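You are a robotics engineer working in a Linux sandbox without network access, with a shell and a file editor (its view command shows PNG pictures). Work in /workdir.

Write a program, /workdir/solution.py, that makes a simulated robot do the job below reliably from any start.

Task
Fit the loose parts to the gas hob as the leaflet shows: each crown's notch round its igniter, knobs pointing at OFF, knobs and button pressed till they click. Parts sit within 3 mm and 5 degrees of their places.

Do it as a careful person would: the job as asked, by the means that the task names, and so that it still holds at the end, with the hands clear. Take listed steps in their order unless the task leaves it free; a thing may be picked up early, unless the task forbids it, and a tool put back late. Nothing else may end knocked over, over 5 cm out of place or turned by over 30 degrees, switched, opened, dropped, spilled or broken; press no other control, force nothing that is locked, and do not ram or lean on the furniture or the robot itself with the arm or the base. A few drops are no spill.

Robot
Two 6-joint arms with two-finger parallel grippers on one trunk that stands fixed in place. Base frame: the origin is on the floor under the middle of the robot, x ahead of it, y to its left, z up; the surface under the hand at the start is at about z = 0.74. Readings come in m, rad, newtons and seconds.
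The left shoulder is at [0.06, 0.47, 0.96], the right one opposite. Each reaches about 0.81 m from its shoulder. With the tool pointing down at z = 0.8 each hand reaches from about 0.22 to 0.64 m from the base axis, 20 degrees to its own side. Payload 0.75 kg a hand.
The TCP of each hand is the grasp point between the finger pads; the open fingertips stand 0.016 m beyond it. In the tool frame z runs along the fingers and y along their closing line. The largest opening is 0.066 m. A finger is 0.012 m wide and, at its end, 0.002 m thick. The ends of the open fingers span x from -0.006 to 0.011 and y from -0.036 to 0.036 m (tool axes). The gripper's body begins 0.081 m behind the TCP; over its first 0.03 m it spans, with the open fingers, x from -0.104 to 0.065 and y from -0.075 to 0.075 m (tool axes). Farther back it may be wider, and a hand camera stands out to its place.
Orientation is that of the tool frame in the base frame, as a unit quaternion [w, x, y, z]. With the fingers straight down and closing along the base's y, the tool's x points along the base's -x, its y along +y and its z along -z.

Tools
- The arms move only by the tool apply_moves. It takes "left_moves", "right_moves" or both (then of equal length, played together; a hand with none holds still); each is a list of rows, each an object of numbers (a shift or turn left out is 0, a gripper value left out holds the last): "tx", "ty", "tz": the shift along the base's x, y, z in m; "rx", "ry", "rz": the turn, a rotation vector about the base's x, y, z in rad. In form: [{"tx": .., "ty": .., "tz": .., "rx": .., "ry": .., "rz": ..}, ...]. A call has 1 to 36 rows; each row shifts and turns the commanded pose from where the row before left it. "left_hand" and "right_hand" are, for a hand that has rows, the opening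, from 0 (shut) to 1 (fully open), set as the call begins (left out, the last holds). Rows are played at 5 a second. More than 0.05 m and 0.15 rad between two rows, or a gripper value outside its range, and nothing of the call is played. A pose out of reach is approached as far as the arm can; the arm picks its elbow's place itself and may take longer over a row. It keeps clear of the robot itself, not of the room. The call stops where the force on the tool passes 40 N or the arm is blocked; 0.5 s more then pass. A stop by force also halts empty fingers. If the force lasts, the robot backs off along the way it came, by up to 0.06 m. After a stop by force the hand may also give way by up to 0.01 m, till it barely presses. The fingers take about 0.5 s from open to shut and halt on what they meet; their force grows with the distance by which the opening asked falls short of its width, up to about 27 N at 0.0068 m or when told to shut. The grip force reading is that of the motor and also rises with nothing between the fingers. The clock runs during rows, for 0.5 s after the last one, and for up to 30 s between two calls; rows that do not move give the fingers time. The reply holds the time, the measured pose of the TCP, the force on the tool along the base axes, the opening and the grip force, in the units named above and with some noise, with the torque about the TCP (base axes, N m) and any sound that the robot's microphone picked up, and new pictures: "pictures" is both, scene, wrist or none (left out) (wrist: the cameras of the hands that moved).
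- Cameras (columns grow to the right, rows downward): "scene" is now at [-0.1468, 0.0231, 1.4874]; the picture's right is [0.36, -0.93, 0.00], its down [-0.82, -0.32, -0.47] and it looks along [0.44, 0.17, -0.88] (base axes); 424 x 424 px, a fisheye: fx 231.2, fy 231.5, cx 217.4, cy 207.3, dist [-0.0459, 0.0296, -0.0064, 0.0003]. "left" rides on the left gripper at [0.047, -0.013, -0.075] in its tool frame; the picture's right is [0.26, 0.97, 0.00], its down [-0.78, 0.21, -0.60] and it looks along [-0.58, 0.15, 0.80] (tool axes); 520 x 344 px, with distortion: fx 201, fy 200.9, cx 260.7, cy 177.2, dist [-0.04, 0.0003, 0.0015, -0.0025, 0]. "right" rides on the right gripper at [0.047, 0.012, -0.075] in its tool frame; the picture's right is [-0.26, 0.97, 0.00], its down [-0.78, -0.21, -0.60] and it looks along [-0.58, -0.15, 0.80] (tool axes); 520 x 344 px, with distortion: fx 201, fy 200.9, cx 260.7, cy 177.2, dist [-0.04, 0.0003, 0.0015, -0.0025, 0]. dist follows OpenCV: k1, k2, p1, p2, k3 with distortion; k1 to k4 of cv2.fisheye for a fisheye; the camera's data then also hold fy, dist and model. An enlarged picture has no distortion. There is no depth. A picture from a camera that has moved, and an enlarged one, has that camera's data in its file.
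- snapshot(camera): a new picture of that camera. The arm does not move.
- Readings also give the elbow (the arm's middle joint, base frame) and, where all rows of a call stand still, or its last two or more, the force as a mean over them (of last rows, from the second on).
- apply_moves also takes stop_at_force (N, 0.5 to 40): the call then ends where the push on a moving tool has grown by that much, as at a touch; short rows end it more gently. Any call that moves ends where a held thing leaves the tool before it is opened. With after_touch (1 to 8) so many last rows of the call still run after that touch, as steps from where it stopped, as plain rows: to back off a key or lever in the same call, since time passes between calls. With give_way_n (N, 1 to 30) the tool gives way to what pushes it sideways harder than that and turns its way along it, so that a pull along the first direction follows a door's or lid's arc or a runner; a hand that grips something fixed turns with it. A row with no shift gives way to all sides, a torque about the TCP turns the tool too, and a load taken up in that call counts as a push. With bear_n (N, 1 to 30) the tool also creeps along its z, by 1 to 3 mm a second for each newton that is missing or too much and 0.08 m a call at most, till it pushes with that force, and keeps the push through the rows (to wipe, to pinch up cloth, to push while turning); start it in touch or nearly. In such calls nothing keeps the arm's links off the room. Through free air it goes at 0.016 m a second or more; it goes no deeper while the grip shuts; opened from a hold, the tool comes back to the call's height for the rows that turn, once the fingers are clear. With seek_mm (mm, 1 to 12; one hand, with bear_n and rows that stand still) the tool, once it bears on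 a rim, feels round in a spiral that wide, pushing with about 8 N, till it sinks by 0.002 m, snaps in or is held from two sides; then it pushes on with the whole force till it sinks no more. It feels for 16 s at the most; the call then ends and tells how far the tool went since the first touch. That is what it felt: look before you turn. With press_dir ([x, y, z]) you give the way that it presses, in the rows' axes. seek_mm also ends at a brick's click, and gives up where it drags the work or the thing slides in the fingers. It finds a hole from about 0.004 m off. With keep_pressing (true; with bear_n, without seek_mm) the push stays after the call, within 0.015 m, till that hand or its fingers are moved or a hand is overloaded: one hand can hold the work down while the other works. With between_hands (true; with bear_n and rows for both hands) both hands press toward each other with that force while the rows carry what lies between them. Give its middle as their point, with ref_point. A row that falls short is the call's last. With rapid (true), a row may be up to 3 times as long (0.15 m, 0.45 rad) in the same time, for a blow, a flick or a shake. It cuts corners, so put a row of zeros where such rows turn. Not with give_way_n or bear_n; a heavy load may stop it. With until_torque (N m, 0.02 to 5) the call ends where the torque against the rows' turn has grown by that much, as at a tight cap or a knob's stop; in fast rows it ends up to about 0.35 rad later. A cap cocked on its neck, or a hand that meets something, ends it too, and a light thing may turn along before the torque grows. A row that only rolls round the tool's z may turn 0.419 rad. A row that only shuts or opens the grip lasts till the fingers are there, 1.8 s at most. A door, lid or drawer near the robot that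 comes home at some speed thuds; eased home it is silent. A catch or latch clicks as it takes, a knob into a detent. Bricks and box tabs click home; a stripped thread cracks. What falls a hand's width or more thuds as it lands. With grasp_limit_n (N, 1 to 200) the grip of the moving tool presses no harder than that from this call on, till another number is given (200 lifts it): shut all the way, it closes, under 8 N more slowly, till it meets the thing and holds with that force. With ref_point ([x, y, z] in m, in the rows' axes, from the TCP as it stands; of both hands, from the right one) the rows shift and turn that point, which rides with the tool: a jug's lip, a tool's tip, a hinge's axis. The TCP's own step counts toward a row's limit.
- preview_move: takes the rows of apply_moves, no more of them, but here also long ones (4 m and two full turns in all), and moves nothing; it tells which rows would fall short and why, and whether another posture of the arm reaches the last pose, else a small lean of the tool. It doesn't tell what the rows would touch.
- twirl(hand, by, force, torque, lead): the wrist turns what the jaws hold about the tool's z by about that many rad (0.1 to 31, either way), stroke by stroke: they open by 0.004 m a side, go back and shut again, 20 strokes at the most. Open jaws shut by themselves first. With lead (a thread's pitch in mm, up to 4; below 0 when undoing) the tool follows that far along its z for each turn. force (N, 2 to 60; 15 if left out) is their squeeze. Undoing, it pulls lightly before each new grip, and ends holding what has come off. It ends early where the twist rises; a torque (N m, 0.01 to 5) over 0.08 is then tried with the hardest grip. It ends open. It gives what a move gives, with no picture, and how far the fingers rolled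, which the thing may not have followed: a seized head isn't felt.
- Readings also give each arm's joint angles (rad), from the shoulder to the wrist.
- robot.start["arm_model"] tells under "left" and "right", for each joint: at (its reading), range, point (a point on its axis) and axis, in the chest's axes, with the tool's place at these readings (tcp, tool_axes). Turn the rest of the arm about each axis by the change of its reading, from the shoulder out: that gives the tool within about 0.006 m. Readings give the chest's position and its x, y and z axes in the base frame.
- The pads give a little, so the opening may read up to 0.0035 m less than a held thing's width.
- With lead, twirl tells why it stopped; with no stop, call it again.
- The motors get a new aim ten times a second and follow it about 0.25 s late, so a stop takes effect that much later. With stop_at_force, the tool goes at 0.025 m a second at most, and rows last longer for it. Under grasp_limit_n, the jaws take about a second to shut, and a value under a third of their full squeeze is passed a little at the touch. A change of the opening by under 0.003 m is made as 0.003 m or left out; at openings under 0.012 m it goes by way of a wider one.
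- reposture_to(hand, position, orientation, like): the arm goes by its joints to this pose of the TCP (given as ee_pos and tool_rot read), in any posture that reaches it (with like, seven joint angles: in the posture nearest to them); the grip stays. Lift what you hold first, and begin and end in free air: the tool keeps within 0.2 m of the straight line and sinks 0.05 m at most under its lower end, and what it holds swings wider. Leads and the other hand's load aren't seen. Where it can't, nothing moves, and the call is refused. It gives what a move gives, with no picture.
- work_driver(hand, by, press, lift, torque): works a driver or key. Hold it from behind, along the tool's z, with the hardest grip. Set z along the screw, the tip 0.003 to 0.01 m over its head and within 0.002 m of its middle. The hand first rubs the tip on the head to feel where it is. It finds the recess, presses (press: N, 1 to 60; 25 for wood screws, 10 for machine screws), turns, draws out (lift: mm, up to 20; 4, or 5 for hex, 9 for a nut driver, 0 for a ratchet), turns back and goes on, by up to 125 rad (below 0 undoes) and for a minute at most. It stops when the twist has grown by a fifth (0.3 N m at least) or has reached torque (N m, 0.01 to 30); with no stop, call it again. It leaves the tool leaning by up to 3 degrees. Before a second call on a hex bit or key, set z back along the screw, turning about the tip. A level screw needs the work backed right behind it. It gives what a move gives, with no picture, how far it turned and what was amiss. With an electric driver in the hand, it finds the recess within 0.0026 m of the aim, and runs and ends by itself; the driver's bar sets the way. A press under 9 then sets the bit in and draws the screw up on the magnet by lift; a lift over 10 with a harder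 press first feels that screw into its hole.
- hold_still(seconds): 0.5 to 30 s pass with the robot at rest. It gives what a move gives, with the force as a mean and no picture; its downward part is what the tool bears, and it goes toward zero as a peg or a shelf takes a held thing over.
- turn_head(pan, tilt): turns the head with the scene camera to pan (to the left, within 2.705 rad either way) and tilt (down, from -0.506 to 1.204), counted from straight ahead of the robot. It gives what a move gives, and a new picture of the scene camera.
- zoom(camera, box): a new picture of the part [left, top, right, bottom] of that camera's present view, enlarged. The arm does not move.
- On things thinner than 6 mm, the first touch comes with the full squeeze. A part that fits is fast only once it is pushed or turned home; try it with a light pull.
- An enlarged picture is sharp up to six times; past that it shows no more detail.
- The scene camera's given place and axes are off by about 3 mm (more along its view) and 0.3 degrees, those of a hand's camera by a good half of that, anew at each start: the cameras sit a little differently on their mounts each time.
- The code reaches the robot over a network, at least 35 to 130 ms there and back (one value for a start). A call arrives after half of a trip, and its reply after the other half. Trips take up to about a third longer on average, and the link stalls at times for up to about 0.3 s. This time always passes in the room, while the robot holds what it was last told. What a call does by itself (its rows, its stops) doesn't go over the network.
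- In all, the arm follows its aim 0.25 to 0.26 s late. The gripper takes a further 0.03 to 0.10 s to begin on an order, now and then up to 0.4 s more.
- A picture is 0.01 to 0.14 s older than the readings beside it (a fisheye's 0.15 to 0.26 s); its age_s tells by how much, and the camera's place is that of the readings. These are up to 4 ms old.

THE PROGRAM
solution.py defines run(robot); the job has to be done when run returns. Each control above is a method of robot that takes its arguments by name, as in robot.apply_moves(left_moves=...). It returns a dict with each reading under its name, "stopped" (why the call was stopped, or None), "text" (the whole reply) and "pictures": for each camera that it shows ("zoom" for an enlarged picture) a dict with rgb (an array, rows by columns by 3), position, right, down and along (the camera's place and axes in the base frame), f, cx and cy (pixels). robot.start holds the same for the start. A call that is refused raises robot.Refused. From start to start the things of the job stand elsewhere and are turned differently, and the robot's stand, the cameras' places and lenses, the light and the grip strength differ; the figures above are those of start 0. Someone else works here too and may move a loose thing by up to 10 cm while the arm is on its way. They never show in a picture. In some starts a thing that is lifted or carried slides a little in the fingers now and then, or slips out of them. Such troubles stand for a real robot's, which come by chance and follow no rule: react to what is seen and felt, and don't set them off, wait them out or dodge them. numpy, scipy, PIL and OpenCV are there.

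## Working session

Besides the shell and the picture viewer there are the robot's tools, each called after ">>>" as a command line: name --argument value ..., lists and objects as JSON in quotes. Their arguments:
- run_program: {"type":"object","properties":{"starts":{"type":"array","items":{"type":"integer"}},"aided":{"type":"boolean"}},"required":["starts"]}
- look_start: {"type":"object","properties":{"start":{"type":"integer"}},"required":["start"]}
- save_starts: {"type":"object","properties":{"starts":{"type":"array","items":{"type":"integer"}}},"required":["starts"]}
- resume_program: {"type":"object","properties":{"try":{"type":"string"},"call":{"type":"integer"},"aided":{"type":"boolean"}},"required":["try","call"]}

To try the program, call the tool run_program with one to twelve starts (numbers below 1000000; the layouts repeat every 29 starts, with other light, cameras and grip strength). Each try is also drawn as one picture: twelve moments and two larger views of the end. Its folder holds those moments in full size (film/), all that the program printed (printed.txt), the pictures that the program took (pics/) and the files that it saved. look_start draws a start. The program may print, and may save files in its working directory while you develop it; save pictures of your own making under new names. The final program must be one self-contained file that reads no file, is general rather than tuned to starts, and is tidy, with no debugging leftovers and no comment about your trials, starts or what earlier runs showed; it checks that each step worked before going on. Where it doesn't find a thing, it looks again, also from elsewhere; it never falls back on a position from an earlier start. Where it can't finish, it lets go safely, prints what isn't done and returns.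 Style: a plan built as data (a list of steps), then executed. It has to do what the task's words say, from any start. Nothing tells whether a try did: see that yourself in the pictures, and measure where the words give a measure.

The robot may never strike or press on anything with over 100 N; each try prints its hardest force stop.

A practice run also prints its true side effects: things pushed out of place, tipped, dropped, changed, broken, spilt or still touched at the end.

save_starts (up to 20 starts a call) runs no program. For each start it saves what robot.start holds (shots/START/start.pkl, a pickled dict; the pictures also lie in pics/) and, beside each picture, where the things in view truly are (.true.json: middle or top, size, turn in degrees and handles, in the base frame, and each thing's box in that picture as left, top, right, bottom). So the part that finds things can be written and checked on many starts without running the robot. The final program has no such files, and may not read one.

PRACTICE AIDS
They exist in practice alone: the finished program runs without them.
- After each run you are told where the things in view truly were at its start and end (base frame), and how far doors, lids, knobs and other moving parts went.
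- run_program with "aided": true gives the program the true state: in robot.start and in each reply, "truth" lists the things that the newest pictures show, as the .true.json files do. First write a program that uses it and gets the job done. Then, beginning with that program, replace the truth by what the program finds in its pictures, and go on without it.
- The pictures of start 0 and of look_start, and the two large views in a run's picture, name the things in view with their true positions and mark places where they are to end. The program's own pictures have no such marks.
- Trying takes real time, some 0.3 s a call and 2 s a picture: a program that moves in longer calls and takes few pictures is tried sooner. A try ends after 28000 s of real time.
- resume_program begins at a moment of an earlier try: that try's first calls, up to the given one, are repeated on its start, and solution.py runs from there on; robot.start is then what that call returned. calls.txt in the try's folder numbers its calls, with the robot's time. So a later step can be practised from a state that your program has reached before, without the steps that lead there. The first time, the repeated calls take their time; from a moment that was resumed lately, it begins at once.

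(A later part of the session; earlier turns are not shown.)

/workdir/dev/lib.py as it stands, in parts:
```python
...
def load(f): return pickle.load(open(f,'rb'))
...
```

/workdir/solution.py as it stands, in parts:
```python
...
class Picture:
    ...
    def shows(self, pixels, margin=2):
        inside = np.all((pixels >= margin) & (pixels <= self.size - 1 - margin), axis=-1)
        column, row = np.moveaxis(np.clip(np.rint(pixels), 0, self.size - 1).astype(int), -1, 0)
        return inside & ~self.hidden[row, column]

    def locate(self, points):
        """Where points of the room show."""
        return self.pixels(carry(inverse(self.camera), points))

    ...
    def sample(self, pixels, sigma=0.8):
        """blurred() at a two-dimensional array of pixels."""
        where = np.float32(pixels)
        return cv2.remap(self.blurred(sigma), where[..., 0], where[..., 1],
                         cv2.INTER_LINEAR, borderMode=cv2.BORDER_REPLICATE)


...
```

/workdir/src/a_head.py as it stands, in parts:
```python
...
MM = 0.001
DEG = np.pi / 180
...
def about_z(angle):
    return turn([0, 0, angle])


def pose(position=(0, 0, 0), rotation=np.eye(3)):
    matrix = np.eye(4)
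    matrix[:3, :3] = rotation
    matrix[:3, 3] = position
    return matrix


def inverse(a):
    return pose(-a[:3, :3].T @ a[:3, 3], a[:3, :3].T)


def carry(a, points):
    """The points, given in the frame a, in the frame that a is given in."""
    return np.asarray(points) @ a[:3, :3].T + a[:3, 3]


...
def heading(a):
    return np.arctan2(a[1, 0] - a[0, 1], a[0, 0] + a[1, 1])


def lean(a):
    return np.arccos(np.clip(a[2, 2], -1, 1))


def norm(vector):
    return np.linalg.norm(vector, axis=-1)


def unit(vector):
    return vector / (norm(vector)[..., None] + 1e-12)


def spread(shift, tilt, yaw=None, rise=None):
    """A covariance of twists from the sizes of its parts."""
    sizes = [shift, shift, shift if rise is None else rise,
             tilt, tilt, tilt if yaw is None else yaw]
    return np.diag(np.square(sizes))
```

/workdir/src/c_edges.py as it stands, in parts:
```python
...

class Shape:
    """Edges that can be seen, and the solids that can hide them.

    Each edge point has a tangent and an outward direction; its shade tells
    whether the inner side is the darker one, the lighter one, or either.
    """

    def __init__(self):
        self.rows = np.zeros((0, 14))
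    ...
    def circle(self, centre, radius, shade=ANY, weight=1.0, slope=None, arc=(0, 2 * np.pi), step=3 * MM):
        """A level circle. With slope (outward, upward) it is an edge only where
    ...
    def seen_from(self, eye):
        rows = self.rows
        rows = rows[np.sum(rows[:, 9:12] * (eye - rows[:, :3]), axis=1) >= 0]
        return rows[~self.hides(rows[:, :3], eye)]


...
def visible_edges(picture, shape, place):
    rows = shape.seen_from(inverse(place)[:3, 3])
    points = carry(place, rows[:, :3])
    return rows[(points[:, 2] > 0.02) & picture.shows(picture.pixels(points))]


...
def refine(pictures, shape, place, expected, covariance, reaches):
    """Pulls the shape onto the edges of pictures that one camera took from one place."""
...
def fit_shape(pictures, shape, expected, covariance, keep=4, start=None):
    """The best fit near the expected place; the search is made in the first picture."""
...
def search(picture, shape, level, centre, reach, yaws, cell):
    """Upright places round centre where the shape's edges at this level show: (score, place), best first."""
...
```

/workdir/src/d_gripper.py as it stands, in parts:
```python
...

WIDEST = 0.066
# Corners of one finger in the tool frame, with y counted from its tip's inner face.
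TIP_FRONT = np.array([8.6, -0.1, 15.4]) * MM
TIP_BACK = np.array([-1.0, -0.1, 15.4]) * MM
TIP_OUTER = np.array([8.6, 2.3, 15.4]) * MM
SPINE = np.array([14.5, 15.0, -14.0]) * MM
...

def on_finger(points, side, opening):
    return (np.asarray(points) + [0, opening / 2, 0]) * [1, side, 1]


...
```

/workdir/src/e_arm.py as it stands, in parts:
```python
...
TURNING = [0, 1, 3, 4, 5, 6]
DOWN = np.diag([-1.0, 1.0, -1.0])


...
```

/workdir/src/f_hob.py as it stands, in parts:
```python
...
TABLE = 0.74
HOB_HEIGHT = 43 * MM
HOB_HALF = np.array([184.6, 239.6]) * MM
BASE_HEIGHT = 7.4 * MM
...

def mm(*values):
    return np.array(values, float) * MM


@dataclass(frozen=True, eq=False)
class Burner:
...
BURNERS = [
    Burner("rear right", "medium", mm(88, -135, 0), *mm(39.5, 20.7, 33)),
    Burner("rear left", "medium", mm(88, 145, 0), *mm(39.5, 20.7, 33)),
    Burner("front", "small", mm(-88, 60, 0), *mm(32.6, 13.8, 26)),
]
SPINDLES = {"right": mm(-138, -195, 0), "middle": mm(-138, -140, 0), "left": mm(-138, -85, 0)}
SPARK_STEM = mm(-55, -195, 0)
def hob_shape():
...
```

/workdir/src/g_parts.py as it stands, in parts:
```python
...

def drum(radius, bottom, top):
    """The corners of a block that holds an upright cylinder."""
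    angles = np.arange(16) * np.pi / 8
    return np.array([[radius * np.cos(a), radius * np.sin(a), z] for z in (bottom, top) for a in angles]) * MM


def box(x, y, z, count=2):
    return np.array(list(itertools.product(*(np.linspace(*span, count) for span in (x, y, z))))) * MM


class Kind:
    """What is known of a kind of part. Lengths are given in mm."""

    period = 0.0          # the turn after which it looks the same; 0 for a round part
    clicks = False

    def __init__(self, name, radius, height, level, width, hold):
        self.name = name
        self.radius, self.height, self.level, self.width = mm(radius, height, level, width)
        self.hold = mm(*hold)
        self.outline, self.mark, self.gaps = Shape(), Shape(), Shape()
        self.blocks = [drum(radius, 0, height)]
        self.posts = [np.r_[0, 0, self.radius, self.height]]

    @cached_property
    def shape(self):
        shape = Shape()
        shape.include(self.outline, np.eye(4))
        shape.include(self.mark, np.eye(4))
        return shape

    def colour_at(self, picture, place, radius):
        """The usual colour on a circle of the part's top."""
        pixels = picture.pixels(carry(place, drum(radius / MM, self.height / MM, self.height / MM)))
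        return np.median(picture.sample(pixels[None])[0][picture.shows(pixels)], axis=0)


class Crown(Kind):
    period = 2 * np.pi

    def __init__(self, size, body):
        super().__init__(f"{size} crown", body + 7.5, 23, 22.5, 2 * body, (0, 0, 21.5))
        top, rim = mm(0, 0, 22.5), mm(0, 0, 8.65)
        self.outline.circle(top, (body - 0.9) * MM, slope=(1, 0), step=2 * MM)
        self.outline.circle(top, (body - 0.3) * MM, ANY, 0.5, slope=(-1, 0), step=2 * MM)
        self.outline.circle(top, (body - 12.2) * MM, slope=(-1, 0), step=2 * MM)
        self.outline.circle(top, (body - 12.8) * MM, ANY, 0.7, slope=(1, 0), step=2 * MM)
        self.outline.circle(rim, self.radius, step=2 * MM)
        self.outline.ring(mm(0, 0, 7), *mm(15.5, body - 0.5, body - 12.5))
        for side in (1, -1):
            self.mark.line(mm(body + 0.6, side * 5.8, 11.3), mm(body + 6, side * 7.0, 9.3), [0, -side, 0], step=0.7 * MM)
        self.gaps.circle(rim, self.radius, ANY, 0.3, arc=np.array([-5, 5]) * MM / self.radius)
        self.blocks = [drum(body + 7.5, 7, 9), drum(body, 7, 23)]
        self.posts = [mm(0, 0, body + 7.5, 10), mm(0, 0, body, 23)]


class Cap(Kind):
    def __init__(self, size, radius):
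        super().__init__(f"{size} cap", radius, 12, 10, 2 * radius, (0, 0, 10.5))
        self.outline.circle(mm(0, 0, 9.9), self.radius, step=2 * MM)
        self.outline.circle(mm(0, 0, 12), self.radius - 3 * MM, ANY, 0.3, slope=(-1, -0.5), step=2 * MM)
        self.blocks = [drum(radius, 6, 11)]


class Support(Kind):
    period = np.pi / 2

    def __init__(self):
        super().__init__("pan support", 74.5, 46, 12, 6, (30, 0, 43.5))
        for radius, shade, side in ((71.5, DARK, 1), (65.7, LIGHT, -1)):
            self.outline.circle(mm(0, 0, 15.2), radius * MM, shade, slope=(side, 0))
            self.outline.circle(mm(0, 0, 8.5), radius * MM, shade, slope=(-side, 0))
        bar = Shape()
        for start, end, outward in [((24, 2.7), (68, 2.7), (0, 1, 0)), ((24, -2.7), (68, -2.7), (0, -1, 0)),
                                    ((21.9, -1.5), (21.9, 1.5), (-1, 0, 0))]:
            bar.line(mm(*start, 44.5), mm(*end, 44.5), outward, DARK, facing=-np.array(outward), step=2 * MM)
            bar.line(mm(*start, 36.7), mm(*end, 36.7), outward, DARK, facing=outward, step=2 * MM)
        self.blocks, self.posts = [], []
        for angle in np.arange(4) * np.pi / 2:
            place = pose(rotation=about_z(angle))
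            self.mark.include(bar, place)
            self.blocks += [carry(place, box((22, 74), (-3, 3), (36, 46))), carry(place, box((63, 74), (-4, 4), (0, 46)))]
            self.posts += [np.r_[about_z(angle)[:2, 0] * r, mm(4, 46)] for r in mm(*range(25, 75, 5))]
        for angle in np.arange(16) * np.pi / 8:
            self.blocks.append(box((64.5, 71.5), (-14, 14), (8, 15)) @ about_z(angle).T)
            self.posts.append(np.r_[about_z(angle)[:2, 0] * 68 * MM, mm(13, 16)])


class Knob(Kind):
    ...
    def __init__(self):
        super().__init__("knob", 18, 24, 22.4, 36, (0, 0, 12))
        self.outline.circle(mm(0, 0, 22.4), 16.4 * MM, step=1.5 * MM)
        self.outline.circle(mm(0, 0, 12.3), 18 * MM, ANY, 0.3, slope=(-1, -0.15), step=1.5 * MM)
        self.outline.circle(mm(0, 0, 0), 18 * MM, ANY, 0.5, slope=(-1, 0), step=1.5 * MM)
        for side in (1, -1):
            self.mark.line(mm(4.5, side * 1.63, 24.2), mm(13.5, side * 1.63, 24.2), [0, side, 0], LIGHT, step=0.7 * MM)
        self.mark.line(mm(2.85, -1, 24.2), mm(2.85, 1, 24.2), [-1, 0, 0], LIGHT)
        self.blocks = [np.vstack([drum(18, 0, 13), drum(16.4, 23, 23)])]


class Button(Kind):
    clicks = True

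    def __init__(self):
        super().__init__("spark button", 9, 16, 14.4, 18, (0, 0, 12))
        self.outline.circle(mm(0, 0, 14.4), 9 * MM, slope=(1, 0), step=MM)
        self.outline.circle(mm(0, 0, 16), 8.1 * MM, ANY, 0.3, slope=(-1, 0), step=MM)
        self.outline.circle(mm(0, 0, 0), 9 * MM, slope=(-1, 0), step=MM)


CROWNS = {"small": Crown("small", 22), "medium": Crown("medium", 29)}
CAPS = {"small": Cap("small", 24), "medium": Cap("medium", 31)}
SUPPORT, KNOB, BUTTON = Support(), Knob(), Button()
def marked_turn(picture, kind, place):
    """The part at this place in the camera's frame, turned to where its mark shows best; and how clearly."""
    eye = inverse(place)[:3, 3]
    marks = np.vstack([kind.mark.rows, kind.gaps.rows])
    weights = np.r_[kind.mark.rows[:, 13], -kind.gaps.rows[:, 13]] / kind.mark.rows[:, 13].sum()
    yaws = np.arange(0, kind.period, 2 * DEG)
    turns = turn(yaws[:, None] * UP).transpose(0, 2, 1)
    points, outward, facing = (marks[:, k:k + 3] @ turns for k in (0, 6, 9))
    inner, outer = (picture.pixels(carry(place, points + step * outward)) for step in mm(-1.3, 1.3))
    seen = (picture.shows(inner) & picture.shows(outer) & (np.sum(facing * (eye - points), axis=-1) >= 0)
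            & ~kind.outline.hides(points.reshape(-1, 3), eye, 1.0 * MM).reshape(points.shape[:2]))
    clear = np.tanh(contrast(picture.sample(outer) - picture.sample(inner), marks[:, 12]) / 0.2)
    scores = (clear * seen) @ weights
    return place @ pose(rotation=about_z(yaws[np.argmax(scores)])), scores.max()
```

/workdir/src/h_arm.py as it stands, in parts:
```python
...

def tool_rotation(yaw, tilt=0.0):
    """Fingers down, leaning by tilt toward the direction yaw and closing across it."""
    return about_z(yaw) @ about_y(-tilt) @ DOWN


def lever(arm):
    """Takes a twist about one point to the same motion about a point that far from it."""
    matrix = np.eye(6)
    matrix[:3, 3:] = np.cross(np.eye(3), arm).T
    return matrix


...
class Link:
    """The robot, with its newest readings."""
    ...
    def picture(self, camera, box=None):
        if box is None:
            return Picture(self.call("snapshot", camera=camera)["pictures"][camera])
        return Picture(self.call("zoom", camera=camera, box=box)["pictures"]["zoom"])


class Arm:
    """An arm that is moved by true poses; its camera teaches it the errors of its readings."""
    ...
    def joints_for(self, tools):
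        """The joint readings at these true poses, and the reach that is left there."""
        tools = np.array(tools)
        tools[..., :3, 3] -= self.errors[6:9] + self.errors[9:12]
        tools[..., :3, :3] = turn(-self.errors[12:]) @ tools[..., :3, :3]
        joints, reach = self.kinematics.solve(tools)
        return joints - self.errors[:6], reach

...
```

View /workdir/view/a.png

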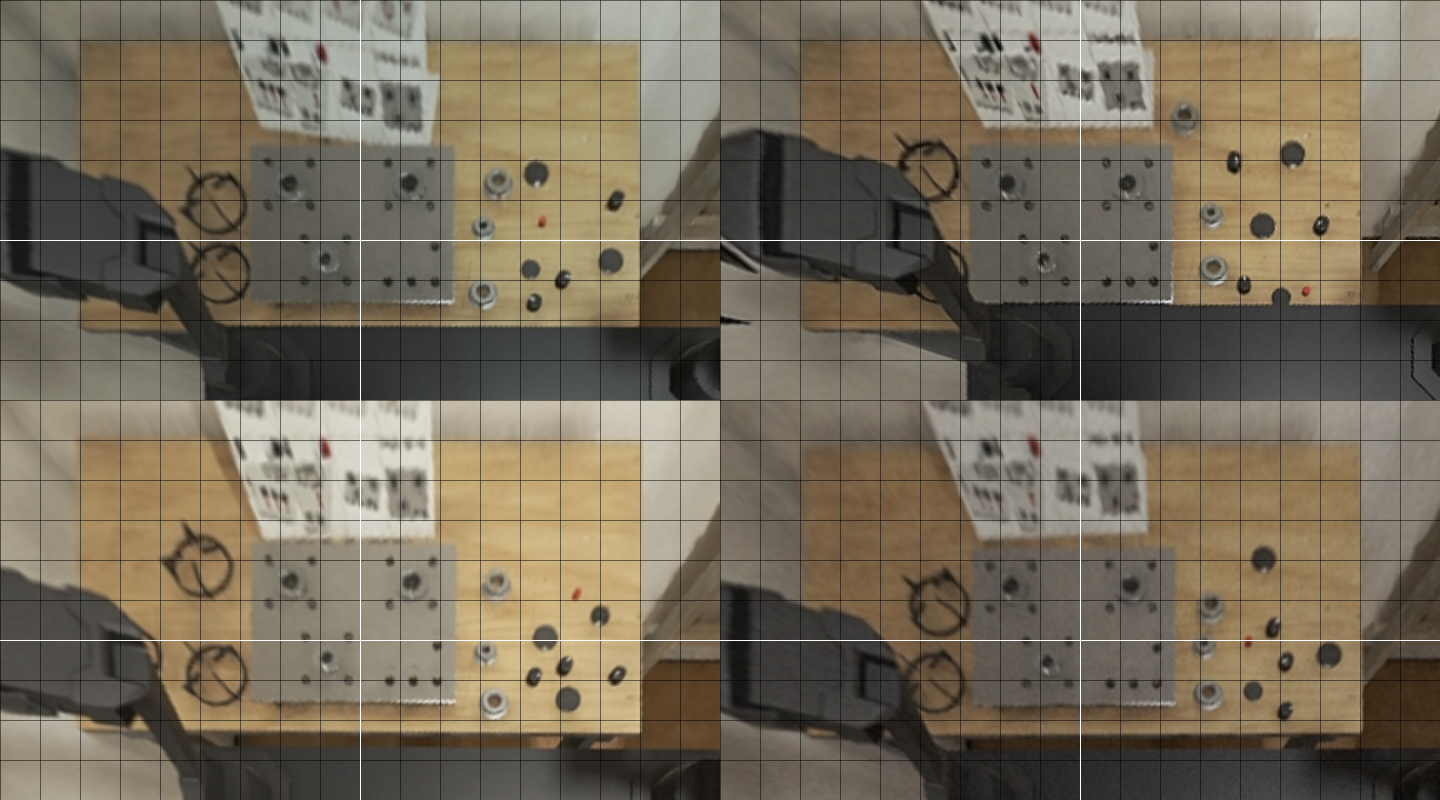

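```bash
cd /workdir
python3 - <<'E'
s=open('src/g_parts.py').read()
s=s.replace('''    clicks = False

    def __init__''','''    clear_mark = 0.4      # how clearly its mark has to show to be trusted
    clicks = False

    def __init__''')
s=s.replace('''    def colour_at(self, picture, place, radius):
        """The usual colour on a circle of the part's top."""
        pixels = picture.pixels(carry(place, drum(radius / MM, self.height / MM, self.height / MM)))
        return np.median(picture.sample(pixels[None])[0][picture.shows(pixels)], axis=0)
''','''    @cached_property
    def grasps(self):
        """Tool poses in the part's frame, by their turn about the part and by their tilt."""
        tools = [pose(self.hold - rotation @ PAD, rotation) for rotation in self.tilts()]
        return np.array([[pose(rotation=about_z(yaw)) @ tool for tool in tools] for yaw in self.turns()])

    def tilts(self):
        return [tool_rotation(0, tilt) for tilt in TILTS]

    def turns(self):
        return np.arange(24) * 15 * DEG

    def stands_out(self, picture, place):
        """The colour of the part's top less that of what lies round it."""
        colours = []
        for radius in (0.6 * self.radius / MM, 1.2 * self.radius / MM + 4):
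            pixels = picture.pixels(carry(place, drum(radius, self.height / MM, self.height / MM)))
            seen = picture.sample(pixels[None])[0][picture.shows(pixels)]
            colours.append(np.median(seen, axis=0) if len(seen) else np.zeros(3))
        return colours[0] - colours[1]

    def looks_right(self, picture, fit, mark):
        return fit.matched > 0.55
''')
s=s.replace('''        self.blocks = [drum(radius, 6, 11)]
''','''        self.blocks = [drum(radius, 6, 11)]

    def looks_right(self, picture, fit, mark):
        brighter, warmer, _ = self.stands_out(picture, fit.place)
        return fit.matched > 0.5 and (brighter < -0.3 or (brighter < 0 and warmer < -0.1))
''')
s=s.replace('''            self.posts.append(np.r_[about_z(angle)[:2, 0] * 68 * MM, mm(13, 16)])
''','''        self.posts += [np.r_[about_z(angle)[:2, 0] * 68.5 * MM, mm(4, 16)] for angle in np.arange(72) * 5 * DEG]

    def tilts(self):
        return [tool_rotation(yaw, tilt) for yaw in (0, np.pi) for tilt in TILTS]

    def turns(self):
        return np.arange(4) * np.pi / 2

    def looks_right(self, picture, fit, mark):
        return fit.matched > 0.5 and mark > self.clear_mark
''')
s=s.replace('''    period = 2 * np.pi
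    clicks = True
''','''    period = 2 * np.pi
    clear_mark = 0.75
    clicks = True
''')
s=s.replace('''drum(16.4, 23, 23)])]
''','''drum(16.4, 23, 23)])]

    def looks_right(self, picture, fit, mark):
        return fit.matched > 0.5 and mark > self.clear_mark
''')
s=s.replace('''        self.outline.circle(mm(0, 0, 0), 9 * MM, slope=(-1, 0), step=MM)
''','''        self.outline.circle(mm(0, 0, 0), 9 * MM, slope=(-1, 0), step=MM)

    def looks_right(self, picture, fit, mark):
        return fit.matched > 0.45 and self.stands_out(picture, fit.place)[2] > 0.12
''')
s=s.replace('''    weights = np.r_[kind.mark.rows[:, 13], -kind.gaps.rows[:, 13]] / kind.mark.rows[:, 13].sum()
''','''    weights = np.r_[kind.mark.rows[:, 13], -kind.gaps.rows[:, 13]] / len(kind.mark.seen_from(eye))
''')
s+='''def fit_part(picture, kind, expected, covariance, keep=0):
    """The fit of a part whose turn is not known, and how clearly its mark shows."""
    fit = fit_shape([picture], kind.outline, expected, covariance, keep)
    if not kind.period:
        return fit, 0.0
    place, mark = marked_turn(picture, kind, fit.place)
    expected = expected @ pose(rotation=about_z(heading(inverse(expected) @ place)))
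    shape = kind.shape if mark > kind.clear_mark else kind.outline
    return refine([picture], shape, place, expected, covariance, (5, 3, 2, 1.5)), mark


def spot(picture, kind, centre, reach, taken):
    """Parts of a kind that stand round centre, away from the taken places: (place, whether its turn shows)."""
    axes = np.kron(np.eye(2), picture.camera[:3, :3].T)
    covariance = axes @ spread(4 * MM, 0.7 * DEG, 3 * DEG, 3 * MM) @ axes.T
    cell = max(1.2 * MM, kind.radius / 35)
    found, taken = [], list(taken)
    for score, place in search(picture, kind.outline, kind.level, centre, reach, [0.0], cell)[:12]:
        if score < 0.3:
            break
        if any(norm(place[:2, 3] - other[:2]) < 0.8 * other[2] + 0.3 * kind.radius for other in taken):
            continue
        expected = inverse(picture.camera) @ place
        in_view = len(visible_edges(picture, kind.outline, expected))
        if in_view < 0.6 * len(kind.outline.seen_from(inverse(expected)[:3, 3])):
            continue
        fit, mark = fit_part(picture, kind, expected, covariance)
        if kind.looks_right(picture, fit, mark):
            place = upright(picture.camera @ fit.place, centre[2])
            found.append((place, not kind.period or mark > kind.clear_mark))
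            taken.append(np.r_[place[:2, 3], kind.radius])
    return found


'''
open('src/g_parts.py','w').write(s)
s=open('src/a_head.py').read()
s=s.replace('''def lean(a):''','''def upright(a, height):
    return pose([*a[:2, 3], height], about_z(heading(a)))


def lean(a):''')
s=s.replace('''def pose(position''','''def mm(*values):
    return np.array(values, float) * MM


def pose(position''')
open('src/a_head.py','w').write(s)
s=open('src/f_hob.py').read()
s=s.replace('''def mm(*values):
    return np.array(values, float) * MM


''','')
open('src/f_hob.py','w').write(s)
s=open('src/h_arm.py').read()
a=s.index('def tool_rotation'); b=s.index('def lever')
tr=s[a:b]; s=s[:a]+s[b:]
open('src/h_arm.py','w').write(s)
s=open('src/e_arm.py').read()
s=s.replace('DOWN = np.diag([-1.0, 1.0, -1.0])\n','')
open('src/e_arm.py','w').write(s)
s=open('src/g_parts.py').read()
a=s.index('def drum'); b=s.index('class Kind')
geo=s[a:b]; s=s[:a]+'\n'+s[b:]
open('src/g_parts.py','w').write(s)
s=open('src/c_edges.py').read()
s=s.replace('class Shape:',geo+'class Shape:')
open('src/c_edges.py','w').write(s)
s=open('src/d_gripper.py').read()
s=s.replace('WIDEST = 0.066\n','''WIDEST = 0.066
DOWN = np.diag([-1.0, 1.0, -1.0])
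PAD = mm(3.5, 0, 8)       # the point between the finger pads that is put on a part's hold
TILTS = np.array([-30, -20, -10, 0, 8, 16, 24, 32, 40]) * DEG
''')
s=s.replace('def on_finger',tr+'def on_finger')
s+='''def hand_points(opening):
    """Points that outline the hand in the tool frame, and the grade of clearance that each needs."""
    finger = []
    for z in (15.4, 11, 6, 0, -7, -15, -24, -34, -45, -57, -68):
        back = 15.4 - z
        across = (-32, 32) if z < -40 else (-2 - 0.37 * back, 9 + 0.22 * back)
        finger.append(box(across, (0, min(2.3 + 0.43 * back, 30)), (z, z), 4)[::4])
    fingers = [on_finger(np.vstack(finger), side, opening) for side in (1, -1)]
    body = [box((-22, 22), (-75, 0), (-70, -95), 4), box((-22, 22), (0, 75), (-70, -95), 4),
            box((35, 66), (-25, 25), (-69, -91), 4), box((-115, -40), (-24, 24), (-88, -135), 4),
            box((-38, 38), (-38, 38), (-95, -230), 4)]
    points = np.vstack(fingers + body)
    return points, np.digitize(-points[:, 2], mm(5, 40))


'''
open('src/d_gripper.py','w').write(s)
E
cat > src/i_room.py <<'E'
# --------------------------------------------------------------- the room

STAND_FRONT, STAND_TOP = 0.185, 0.83      # the plate that the arms stand on
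MAP_CORNER, MAP_CELLS, CELL = np.array([-0.1, -1.0]), (600, 1200), 2 * MM
# Grades of clearance: sideways and upward.
SIDE_ROOM, HEAD_ROOM = mm(2, 5, 10, 20), mm(1, 3, 7, 14)


@dataclass(eq=False)
class Part:
    kind: Kind
    place: np.ndarray
    turn_known: bool
    step: "Step" = None       # the step that it serves
    fitted: bool = False


@dataclass
class Room:
    hob: np.ndarray
    leaflet: tuple            # x of its foot, and y of its two ends
    parts: list = field(default_factory=list)

    def floor(self, point):
        """The height of the table or of the hob's plate under a point."""
        inside = np.all(np.abs(carry(inverse(self.hob), point)[:2]) < HOB_HALF)
        return TABLE + HOB_HEIGHT * inside

    def taken(self, but=None):
        return [np.r_[p.place[:2, 3], p.kind.radius] for p in self.parts if p is not but]


class Terrain:
    """The heights of everything that a hand has to keep clear of."""

    def __init__(self, room, without=None):
        heights = np.full(MAP_CELLS, TABLE, np.float32)
        corners = np.c_[HOB_HALF * [[1, 1], [-1, 1], [-1, -1], [1, -1]], np.zeros(4)]
        cv2.fillConvexPoly(heights, np.int32(self.cells(carry(room.hob, corners))[:, ::-1]), room.hob[2, 3])
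        posts = [(room.hob, post) for post in hob_posts()]
        posts += [(p.place, post) for p in room.parts if p is not without for post in p.kind.posts]
        tops = [(carry(place, [x, y, height]), radius) for place, (x, y, radius, height) in posts]
        for top, radius in sorted(tops, key=lambda item: item[0][2]):
            cv2.circle(heights, tuple(int(c) for c in self.cells(top)[::-1]), round(radius / CELL), top[2], -1)
        x, y = (MAP_CORNER[k] + CELL * np.arange(MAP_CELLS[k]) for k in (0, 1))
        foot, right, left = room.leaflet
        ramp = np.minimum(TABLE + 0.02 + (x - foot) / 0.3, TABLE + 0.29) * (x > foot)
        heights = np.maximum(heights, np.outer(ramp, (y > right) & (y < left))).astype(np.float32)
        heights[x < STAND_FRONT] = STAND_TOP
        sizes = 2 * np.rint(SIDE_ROOM / CELL).astype(int) + 1
        self.heights = np.array([cv2.dilate(heights, cv2.getStructuringElement(cv2.MORPH_ELLIPSE, (n, n))) + up
                                 for n, up in zip(sizes, HEAD_ROOM)])

    @staticmethod
    def cells(points):
        return np.clip(np.rint((points[..., :2] - MAP_CORNER) / CELL).astype(int), 0, np.array(MAP_CELLS) - 1)

    def depths(self, places, points, grades):
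        """How deep points, carried by each of the places, lie in the clearance of these grades."""
        points = points @ np.swapaxes(places[..., :3, :3], -1, -2) + places[..., None, :3, 3]
        cells = self.cells(points)
        return self.heights[grades, cells[..., 0], cells[..., 1]] - points[..., 2]


def find_leaflet(picture, hob):
    """The foot of the paper that stands behind the hob: its x and the y of its ends."""
    x = hob[0, 3] + np.arange(0.23, 0.34, 0.004)
    y = hob[1, 3] + np.arange(-0.6, 0.45, 0.004)
    plane = np.stack(np.broadcast_arrays(x[:, None], y, TABLE), axis=-1)
    warmth = picture.sample(picture.locate(plane))[..., 1]
    paper = ndimage.binary_closing(warmth < np.mean(np.percentile(warmth, [10, 90])), np.ones((1, 3)))
    labels, count = ndimage.label(paper)
    for rows, columns in ndimage.find_objects(labels):
        if 0.3 < y[columns.stop - 1] - y[columns.start] < 0.7:
            return x[rows.start] - 0.005, y[columns.start] - 0.025, y[columns.stop - 1] + 0.025
    return x[0], hob[1, 3] - 0.35, hob[1, 3] + 0.35


# --------------------------------------------------------- choosing grasps

RELAY_COST = 2.0
SIGHT = unit(np.array([-0.3, 0.0, 1.0]))      # a line of sight past the fingers, in the tool's axes


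@dataclass
class Leg:
    """One pick and place: the arm, its grasp in the part's frame, and where the part goes."""
    arm: Arm
    grasp: np.ndarray
    goal: np.ndarray
    final: bool


def posture_costs(arm, tools):
    """How awkward these tool poses are for an arm; infinite where it can't take them."""
    joints, reach = arm.joints_for(tools.reshape(-1, 4, 4))
    limits = arm.kinematics.limits
    spare = np.minimum(joints - limits[:, 0], limits[:, 1] - joints).min(axis=1)
    spare = np.minimum(spare, joints[:, 4] - 0.15)
    cost = 2 * np.exp(-np.maximum(reach, 0) / 0.015) + np.exp(-np.maximum(spare, 0) / 0.2)
    cost += 0.1 * joints[:, 3] ** 2 + 0.02 * joints[:, 5] ** 2
    return np.where((reach > 0.005) & (spare > 0.12), cost, np.inf).reshape(tools.shape[:-2])


def approach_opening(kind):
    return min(kind.width + 0.02, WIDEST)


def grasp_costs(arm, kind, place, terrain, opening):
    """The cost of each of a kind's grasps on a part at this place."""
    tools = place @ kind.grasps
    raised = tools.copy()
    raised[..., 2, 3] += 0.05
    cost = np.maximum(posture_costs(arm, tools), posture_costs(arm, raised) - 0.5)
    cost += 1.5 * (1 - tools[..., 2, 2] ** 2)
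    within = np.isfinite(cost)
    points, grades = hand_points(opening)
    tight = terrain.depths(tools[within], points, grades).max(axis=-1)
    crowded = np.clip(terrain.depths(tools[within], points, grades + 1) / 0.01, 0, 1).sum(axis=-1)
    cost[within] += np.where(tight > 0, 6 + tight / MM, 0) + 0.06 * crowded
    return cost


def relay_spots(room, part, terrain):
    """Free places on the table between the two arms."""
    near_edge = max(room.hob[0, 3] - 0.18, STAND_FRONT + 0.08)
    x, y = np.meshgrid(near_edge + np.arange(0, 0.2, 0.035), np.arange(-0.24, 0.13, 0.03))
    places = np.array([pose([a, b, TABLE]) for a, b in zip(x.ravel(), y.ravel())])
    footprint = np.vstack([drum(radius, 0, 0) for radius in np.linspace(0, part.kind.radius / MM, 4)])
    return places[terrain.depths(places, footprint, 3).max(axis=-1) < HEAD_ROOM[3] + 2 * MM]


def choose_leg(arms, room, part, seat, shunned):
    """The cheapest way to the seat, direct or by way of a spot on the table; gives its first leg."""
    kind, terrain = part.kind, Terrain(room, without=part)
    turns = kind.turns()
    picks, seats, options = {}, {}, []
    for arm in arms:
        picks[arm] = grasp_costs(arm, kind, part.place, terrain, approach_opening(kind)) + shunned(arm)
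        cost = grasp_costs(arm, kind, seat, terrain, min(kind.width + 0.012, WIDEST))
        any_turn = kind.period < 2 * np.pi
        seats[arm] = np.broadcast_to(cost.min(axis=0), cost.shape) if any_turn else cost
        total = picks[arm] + seats[arm]
        k, tilt = np.unravel_index(np.argmin(total), total.shape)
        extra = turns[np.argmin(cost[:, tilt])] - turns[k] if any_turn else 0.0
        options.append((total[k, tilt], Leg(arm, kind.grasps[k, tilt], seat @ pose(rotation=about_z(extra)), True)))
    if min(cost for cost, _ in options) > RELAY_COST + 1:
        turned = (np.arange(len(turns))[:, None] + np.arange(len(turns))) % len(turns)
        for place in relay_spots(room, part, terrain):
            there = {arm: grasp_costs(arm, kind, place, terrain, approach_opening(kind))[turned] for arm in arms}
            onward = np.min([(there[arm] + seats[arm]).min(axis=(1, 2)) for arm in arms], axis=0)
            for arm in arms:
                total = there[arm] + picks[arm] + onward[:, None, None]
                i, k, tilt = np.unravel_index(np.argmin(total), total.shape)
                goal = place @ pose(rotation=about_z(turns[i]))
                options.append((total[i, k, tilt] + RELAY_COST, Leg(arm, kind.grasps[k, tilt], goal, False)))
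    return min(options, key=lambda option: option[0])


def viewpoints(arm, terrain, point, distance):
    """Tool poses from which the camera sees a point from this far, steepest first, each from a new side."""
    rotations = np.array([tool_rotation(yaw, tilt) for yaw in np.arange(24) * 15 * DEG for tilt in TILTS])
    sights = rotations @ SIGHT
    eyes = point - distance * sights
    tools = np.array([pose(eye - rotation @ arm.mount[:3, 3], rotation) for eye, rotation in zip(eyes, rotations)])
    cost = posture_costs(arm, tools) + 1.5 * np.arccos(-sights[:, 2]) + 0.1 * np.abs(arm.joints_for(tools)[0][:, 5])
    cost[terrain.depths(tools, hand_points(WIDEST)[0], 3).max(axis=-1) > -0.01] = np.inf
    views = []
    while len(views) < 3 and np.isfinite(cost.min()):
        best = np.argmin(cost)
        views.append((cost[best], tools[best]))
        cost[norm(rotations[:, :, 0] - rotations[best, :, 0]) < 1.0] = np.inf
    return views


E
cat >> src/f_hob.py <<'E'
def hob_posts():
    """What stands up from the plate: x, y, radius and height."""
    posts = [np.r_[centre[:2], mm(4, 15)] for centre in [*SPINDLES.values(), SPARK_STEM]]
    for burner in BURNERS:
        posts.append(np.r_[burner.centre[:2], burner.outer, BASE_HEIGHT])
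        posts.append(np.r_[burner.centre[:2] - [burner.igniter, 0], mm(4, 25)])
    return posts


HOB_SHAPE = hob_shape()


E
cat > dev/t16.py <<'E'
exec(open('dev/lib.py').read()); import json
KN={'medium burner crown':CROWNS['medium'],'small burner crown':CROWNS['small'],'medium burner cap':CAPS['medium'],'small burner cap':CAPS['small'],'hob knob':KNOB,'spark button cap':BUTTON,'pan support':SUPPORT}
OFF={'crown':-90,'knob':90,'support':45}
class R: pass
def world(s):
    T=[]
    for c in ('scene','left','right'): T+=[t for t in json.load(open(f'shots/{s}/pics/000_{c}.true.json'))['things'] if all(t['centre']!=u['centre'] for u in T)]
    h=[t['centre'] for t in T if t['name']=='gas hob'][0]; room=Room(pose([*h[:2],.783]),(h[0]+.24,h[1]-.22,h[1]+.25))
    for t in T:
        if t['name'] in KN: room.parts.append(Part(KN[t['name']],pose([*t['centre'][:2],.74],about_z((t['yaw']+OFF.get(t['name'].split()[-1],0))*DEG)),True))
    r=R(); r.start=load(f'shots/{s}/start.pkl'); l=Link(r); return room,[Arm(l,n) for n in('left','right')]
STEPS=[(CROWNS[b.size],pose(b.centre,about_z(np.pi))) for b in BURNERS]+[(CAPS[b.size],pose(b.centre+mm(0,0,16.5))) for b in BURNERS]+[(SUPPORT,pose(b.centre,about_z(np.pi/4))) for b in BURNERS]+[(KNOB,pose(c+mm(0,0,3))) for c in SPINDLES.values()]+[(BUTTON,pose(SPARK_STEM+mm(0,0,3)))]
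if __name__=='__main__':
  for s in map(int,sys.argv[1:]):
    room,arms=world(s); out=[]; t=time.time()
    for kind,seat in STEPS:
        L=[p for p in room.parts if p.kind is kind and not p.fitted]
        if not L: out.append('--'); continue
        seat=room.hob@seat; p=min(L,key=lambda p:norm(p.place[:2,3]-seat[:2,3])); o=''
        for i in range(4):
            c,leg=choose_leg(arms,room,p,seat,lambda a:0); o+='%s%.0f:%.1f>'%(leg.arm.name[0],np.arcsin((leg.grasp[:3,:3]@[1,0,0])[2])/-DEG,c); p.place=leg.goal
            if leg.final: p.fitted=True; break
        out.append(o[:-1])
    print(s,room.hob[:2,3],' '.join(out),'%.0fs'%(time.time()-t))
E
python3 dev/t16.py $(seq 0 28)
```

```text
0 [0.44 0.3 ] l-30:inf l8:0.2 l16:1.0 r24:3.5>l8:0.4 r-0:2.6>l-0:0.3 l-30:1.6 l-0:0.2 l-0:0.1 l-0:0.2 r-20:0.9 r32:1.6 r8:2.5>l-0:0.3 r32:1.4 2s
1 [0.44 0.25] l-30:inf l16:0.8 l32:2.0 r8:3.0>l16:0.7 r-0:2.7>l8:0.5 r16:3.7>l-10:0.6 l8:0.3 l-0:0.2 l-0:0.1 r8:0.5 r-20:1.0 r8:2.7>l-10:0.5 r16:0.7 2s
2 [0.44 0.4 ] l-10:1.0 l-0:0.1 l8:0.4 r16:3.2>l-0:0.2 l-30:inf r-0:2.5>l-0:0.3 l8:0.4 l-0:0.1 l8:0.4 l24:1.0 l-20:1.9 r-0:2.5>l-0:0.3 r-0:2.5>l-0:0.2 4s
3 [0.44 0.4 ] l24:1.3 l-0:0.1 l8:0.7 l16:0.7 r24:3.5>l-0:0.1 l8:0.4 l16:0.6 l-0:0.1 l16:0.7 l24:1.3 r-0:2.5>l-0:0.2 r8:2.5>l-0:0.2 r8:2.5>l-0:0.1 4s
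4 [0.49 0.15] l-30:inf l-30:inf r8:4.3>l32:1.7 r40:2.4 r32:21.9>l32:18.2 r-0:20.4>l32:18.2 l32:1.4 l-0:0.2 l-0:0.2 r-0:0.2 r8:0.3 r16:0.9 r16:0.5 1s
5 [0.44 0.4 ] l24:1.5 l-0:0.2 l8:0.4 l16:0.7 r16:3.1>l-0:0.1 r-0:2.6>l-0:0.2 l8:0.2 l-0:0.1 l-20:0.7 l-30:2.2 r8:2.5>l-0:0.2 r-0:2.5>l-0:0.3 l8:0.3 3s
6 [0.39 0.4 ] l40:188.4>l24:1.4 l-0:0.2 l-0:0.4 l24:1.1 r24:3.3>l-0:0.1 r16:2.9>l-0:0.2 l8:0.2 l-0:0.1 l-0:0.2 l-0:0.3 l32:2.2 r-0:2.5>l-0:0.3 r8:2.6>l-0:0.2 4s
7 [0.49 0.25] l-30:inf l16:1.1 l24:1.7 r-0:3.2>l24:1.0 r-0:2.8>l16:0.6 r-0:2.8>l8:0.6 l16:0.6 l-0:0.1 -- r16:0.6 r24:1.8 r-0:2.7>l-10:0.4 r24:1.1 2s
8 [0.49 0.3 ] l-30:inf l16:1.4 l-20:1.3 r24:4.1>l16:0.7 r8:2.7>l8:0.3 r-0:2.6>l-0:0.3 l8:0.4 l-0:0.1 l-20:1.0 r24:1.1 r8:2.5>l-0:0.2 r16:2.9>l-0:0.3 l24:1.3 3s
9 [0.44 0.35] l24:1.3 l-0:0.1 l8:0.5 r8:2.8>l-0:0.3 r8:2.7>l-0:0.2 l-30:1.6 l8:0.2 l-0:0.1 l8:0.4 l-0:0.5 l-10:0.5 r-0:2.5>l-0:0.3 r40:2.4 2s
10 [0.44 0.25] l-30:inf l16:0.6 l32:1.9 r32:4.4>l16:0.7 r-0:2.7>l8:0.5 r16:3.4>l-10:0.6 l24:1.1 l-0:0.1 l-0:0.2 r8:0.5 r-20:1.1 r32:1.7 r-20:0.8 2s
11 [0.44 0.4 ] l32:1.9 l-0:0.2 l8:0.5 r24:3.4>l-0:0.2 r-0:2.6>l-0:0.2 l-30:1.7 l-0:0.1 l-30:inf l-10:0.6 l8:0.6 r-0:2.5>l-0:0.2 r16:2.8>l-0:0.2 -- 4s
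12 [0.44 0.4 ] l24:2.4 l-0:0.1 l-10:0.5 r32:3.9>l-0:0.2 r8:2.7>l-0:0.2 l8:0.4 l8:0.2 l-0:0.1 l-30:1.3 l24:0.9 r16:2.8>l-0:0.3 l-30:1.6 l40:2.1 3s
13 [0.49 0.3 ] l-30:inf l8:0.4 l16:1.1 l-30:inf r-0:2.6>l8:0.4 l-30:1.6 l8:0.3 l-0:0.1 l-0:0.2 r24:1.1 r8:2.6>l-0:0.2 r8:2.6>l-0:0.3 r32:1.9 2s
14 [0.44 0.3 ] r40:4.6>l16:0.5 l8:0.2 l40:2.6 l32:1.7 r32:4.2>l-0:0.3 r8:2.7>l-0:0.3 l8:0.2 l-0:0.1 l16:0.7 r-20:0.9 r32:1.6 r-0:2.5>l-0:0.3 r-30:1.3 3s
15 [0.49 0.25] l-30:inf l16:1.3 l32:2.4 r40:5.4>l24:1.0 r-0:2.8>l16:0.6 r8:3.3>l8:0.6 l16:0.5 l-0:0.1 l24:1.1 r16:0.7 r24:1.4 r40:2.7 r24:1.1 2s
16 [0.44 0.35] l32:2.0 l-0:0.2 l40:2.3 l24:1.5 r8:2.8>l-0:0.2 l8:0.5 l-0:0.2 l8:0.5 l16:0.6 l-20:0.9 r-0:2.5>l-0:0.2 r8:2.5>l-0:0.2 r40:2.2 3s
17 [0.39 0.35] l32:2.1 l8:0.3 l16:0.7 r24:3.3>l-0:0.2 r8:2.6>l-0:0.2 r-0:2.6>l-0:0.3 l-0:0.1 l-0:0.1 l-10:0.4 l24:1.2 r-0:2.5>l-0:0.3 r-0:2.6>l-0:0.3 l8:0.4 4s
18 [0.44 0.4 ] l40:19.2>l24:2.2 l-0:0.2 l-10:0.5 l8:0.5 r8:2.6>l-0:0.2 l40:2.1 l8:0.4 l-0:0.1 l24:1.2 l16:0.6 l24:1.5 r-0:2.5>l-0:0.3 r24:3.1>l-0:0.1 4s
19 [0.44 0.3 ] r24:4.3>l24:1.3 l8:0.3 l16:0.9 r8:2.8>l8:0.4 r-0:2.6>l-0:0.3 r8:2.6>l-0:0.3 l8:0.2 l16:0.5 l-0:0.1 r16:0.8 r-30:1.8 r-10:2.5>l-0:0.2 l-30:inf 4s
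20 [0.49 0.25] l-30:inf l16:0.9 l24:1.8 r8:3.4>l24:1.0 r8:3.0>l16:0.6 r-0:2.7>l8:0.6 l16:0.5 l-0:0.1 l8:0.3 r16:0.6 r-20:1.3 r40:2.6 r32:1.4 2s
21 [0.44 0.35] l32:2.0 l-0:0.2 l24:1.3 l16:0.8 l-30:inf r8:2.7>l-0:0.2 l8:0.2 l-0:0.1 l40:2.4 r-0:2.5>l-0:0.2 r-0:2.5>l-0:0.2 r-0:2.5>l-0:0.2 r40:2.2 4s
22 [0.49 0.25] l-30:inf l24:1.2 r16:3.1>l-10:0.5 r24:4.4>l24:1.0 r-0:2.8>l16:0.6 r8:2.9>l8:0.6 l16:0.6 l16:0.6 l-0:0.1 r16:0.6 r24:1.9 r40:2.5 r24:1.1 2s
23 [0.44 0.2 ] r40:2.6 l40:2.1 r8:3.4>l24:1.0 r40:2.4 r-0:3.7>l24:1.2 r-0:3.1>l-10:1.0 l16:0.5 l-0:0.2 l-0:0.1 r-0:0.3 r8:0.6 r24:1.5 r8:0.4 2s
24 [0.49 0.25] l-30:inf l24:1.1 l24:1.6 l-30:inf r8:2.9>l16:0.6 r8:2.9>l8:0.6 l16:0.7 l-0:0.2 l-0:0.1 r16:0.7 r24:1.2 r-0:2.7>l-10:0.4 r24:1.1 2s
25 [0.44 0.35] l24:1.0 l-0:0.1 l8:0.5 l24:1.2 r16:3.1>l-0:0.2 r-0:2.6>l-0:0.3 l16:0.7 l-0:0.1 l-0:0.2 l-10:0.6 l24:1.5 r8:2.5>l-0:0.2 r40:2.2 3s
26 [0.44 0.3 ] r-30:5.2>l24:1.3 l8:0.2 l8:0.8 r8:2.8>l8:0.4 r24:3.4>l-0:0.3 r24:3.9>l-0:0.3 l-0:0.2 l-0:0.1 l-0:0.1 r16:0.9 r-30:2.1 r8:2.5>l-0:0.3 r-30:1.3 3s
27 [0.44 0.3 ] l32:2.3 l8:0.2 l-10:0.5 r8:2.8>l8:0.4 r16:3.0>l-0:0.3 l-30:1.5 l8:0.5 l-0:0.1 l-0:0.1 r-20:0.9 r-30:2.4 r8:2.5>l-0:0.3 r32:1.8 2s
28 [0.44 0.3 ] l40:25.0 l8:0.3 l16:0.9 r-0:2.7>l8:0.5 r8:2.6>l-0:0.3 r-0:2.5>l-0:0.3 l8:0.3 l-0:0.1 l-30:1.4 r-20:0.9 r32:1.8 r-0:2.6>l-0:0.2 r32:1.8 3s
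```

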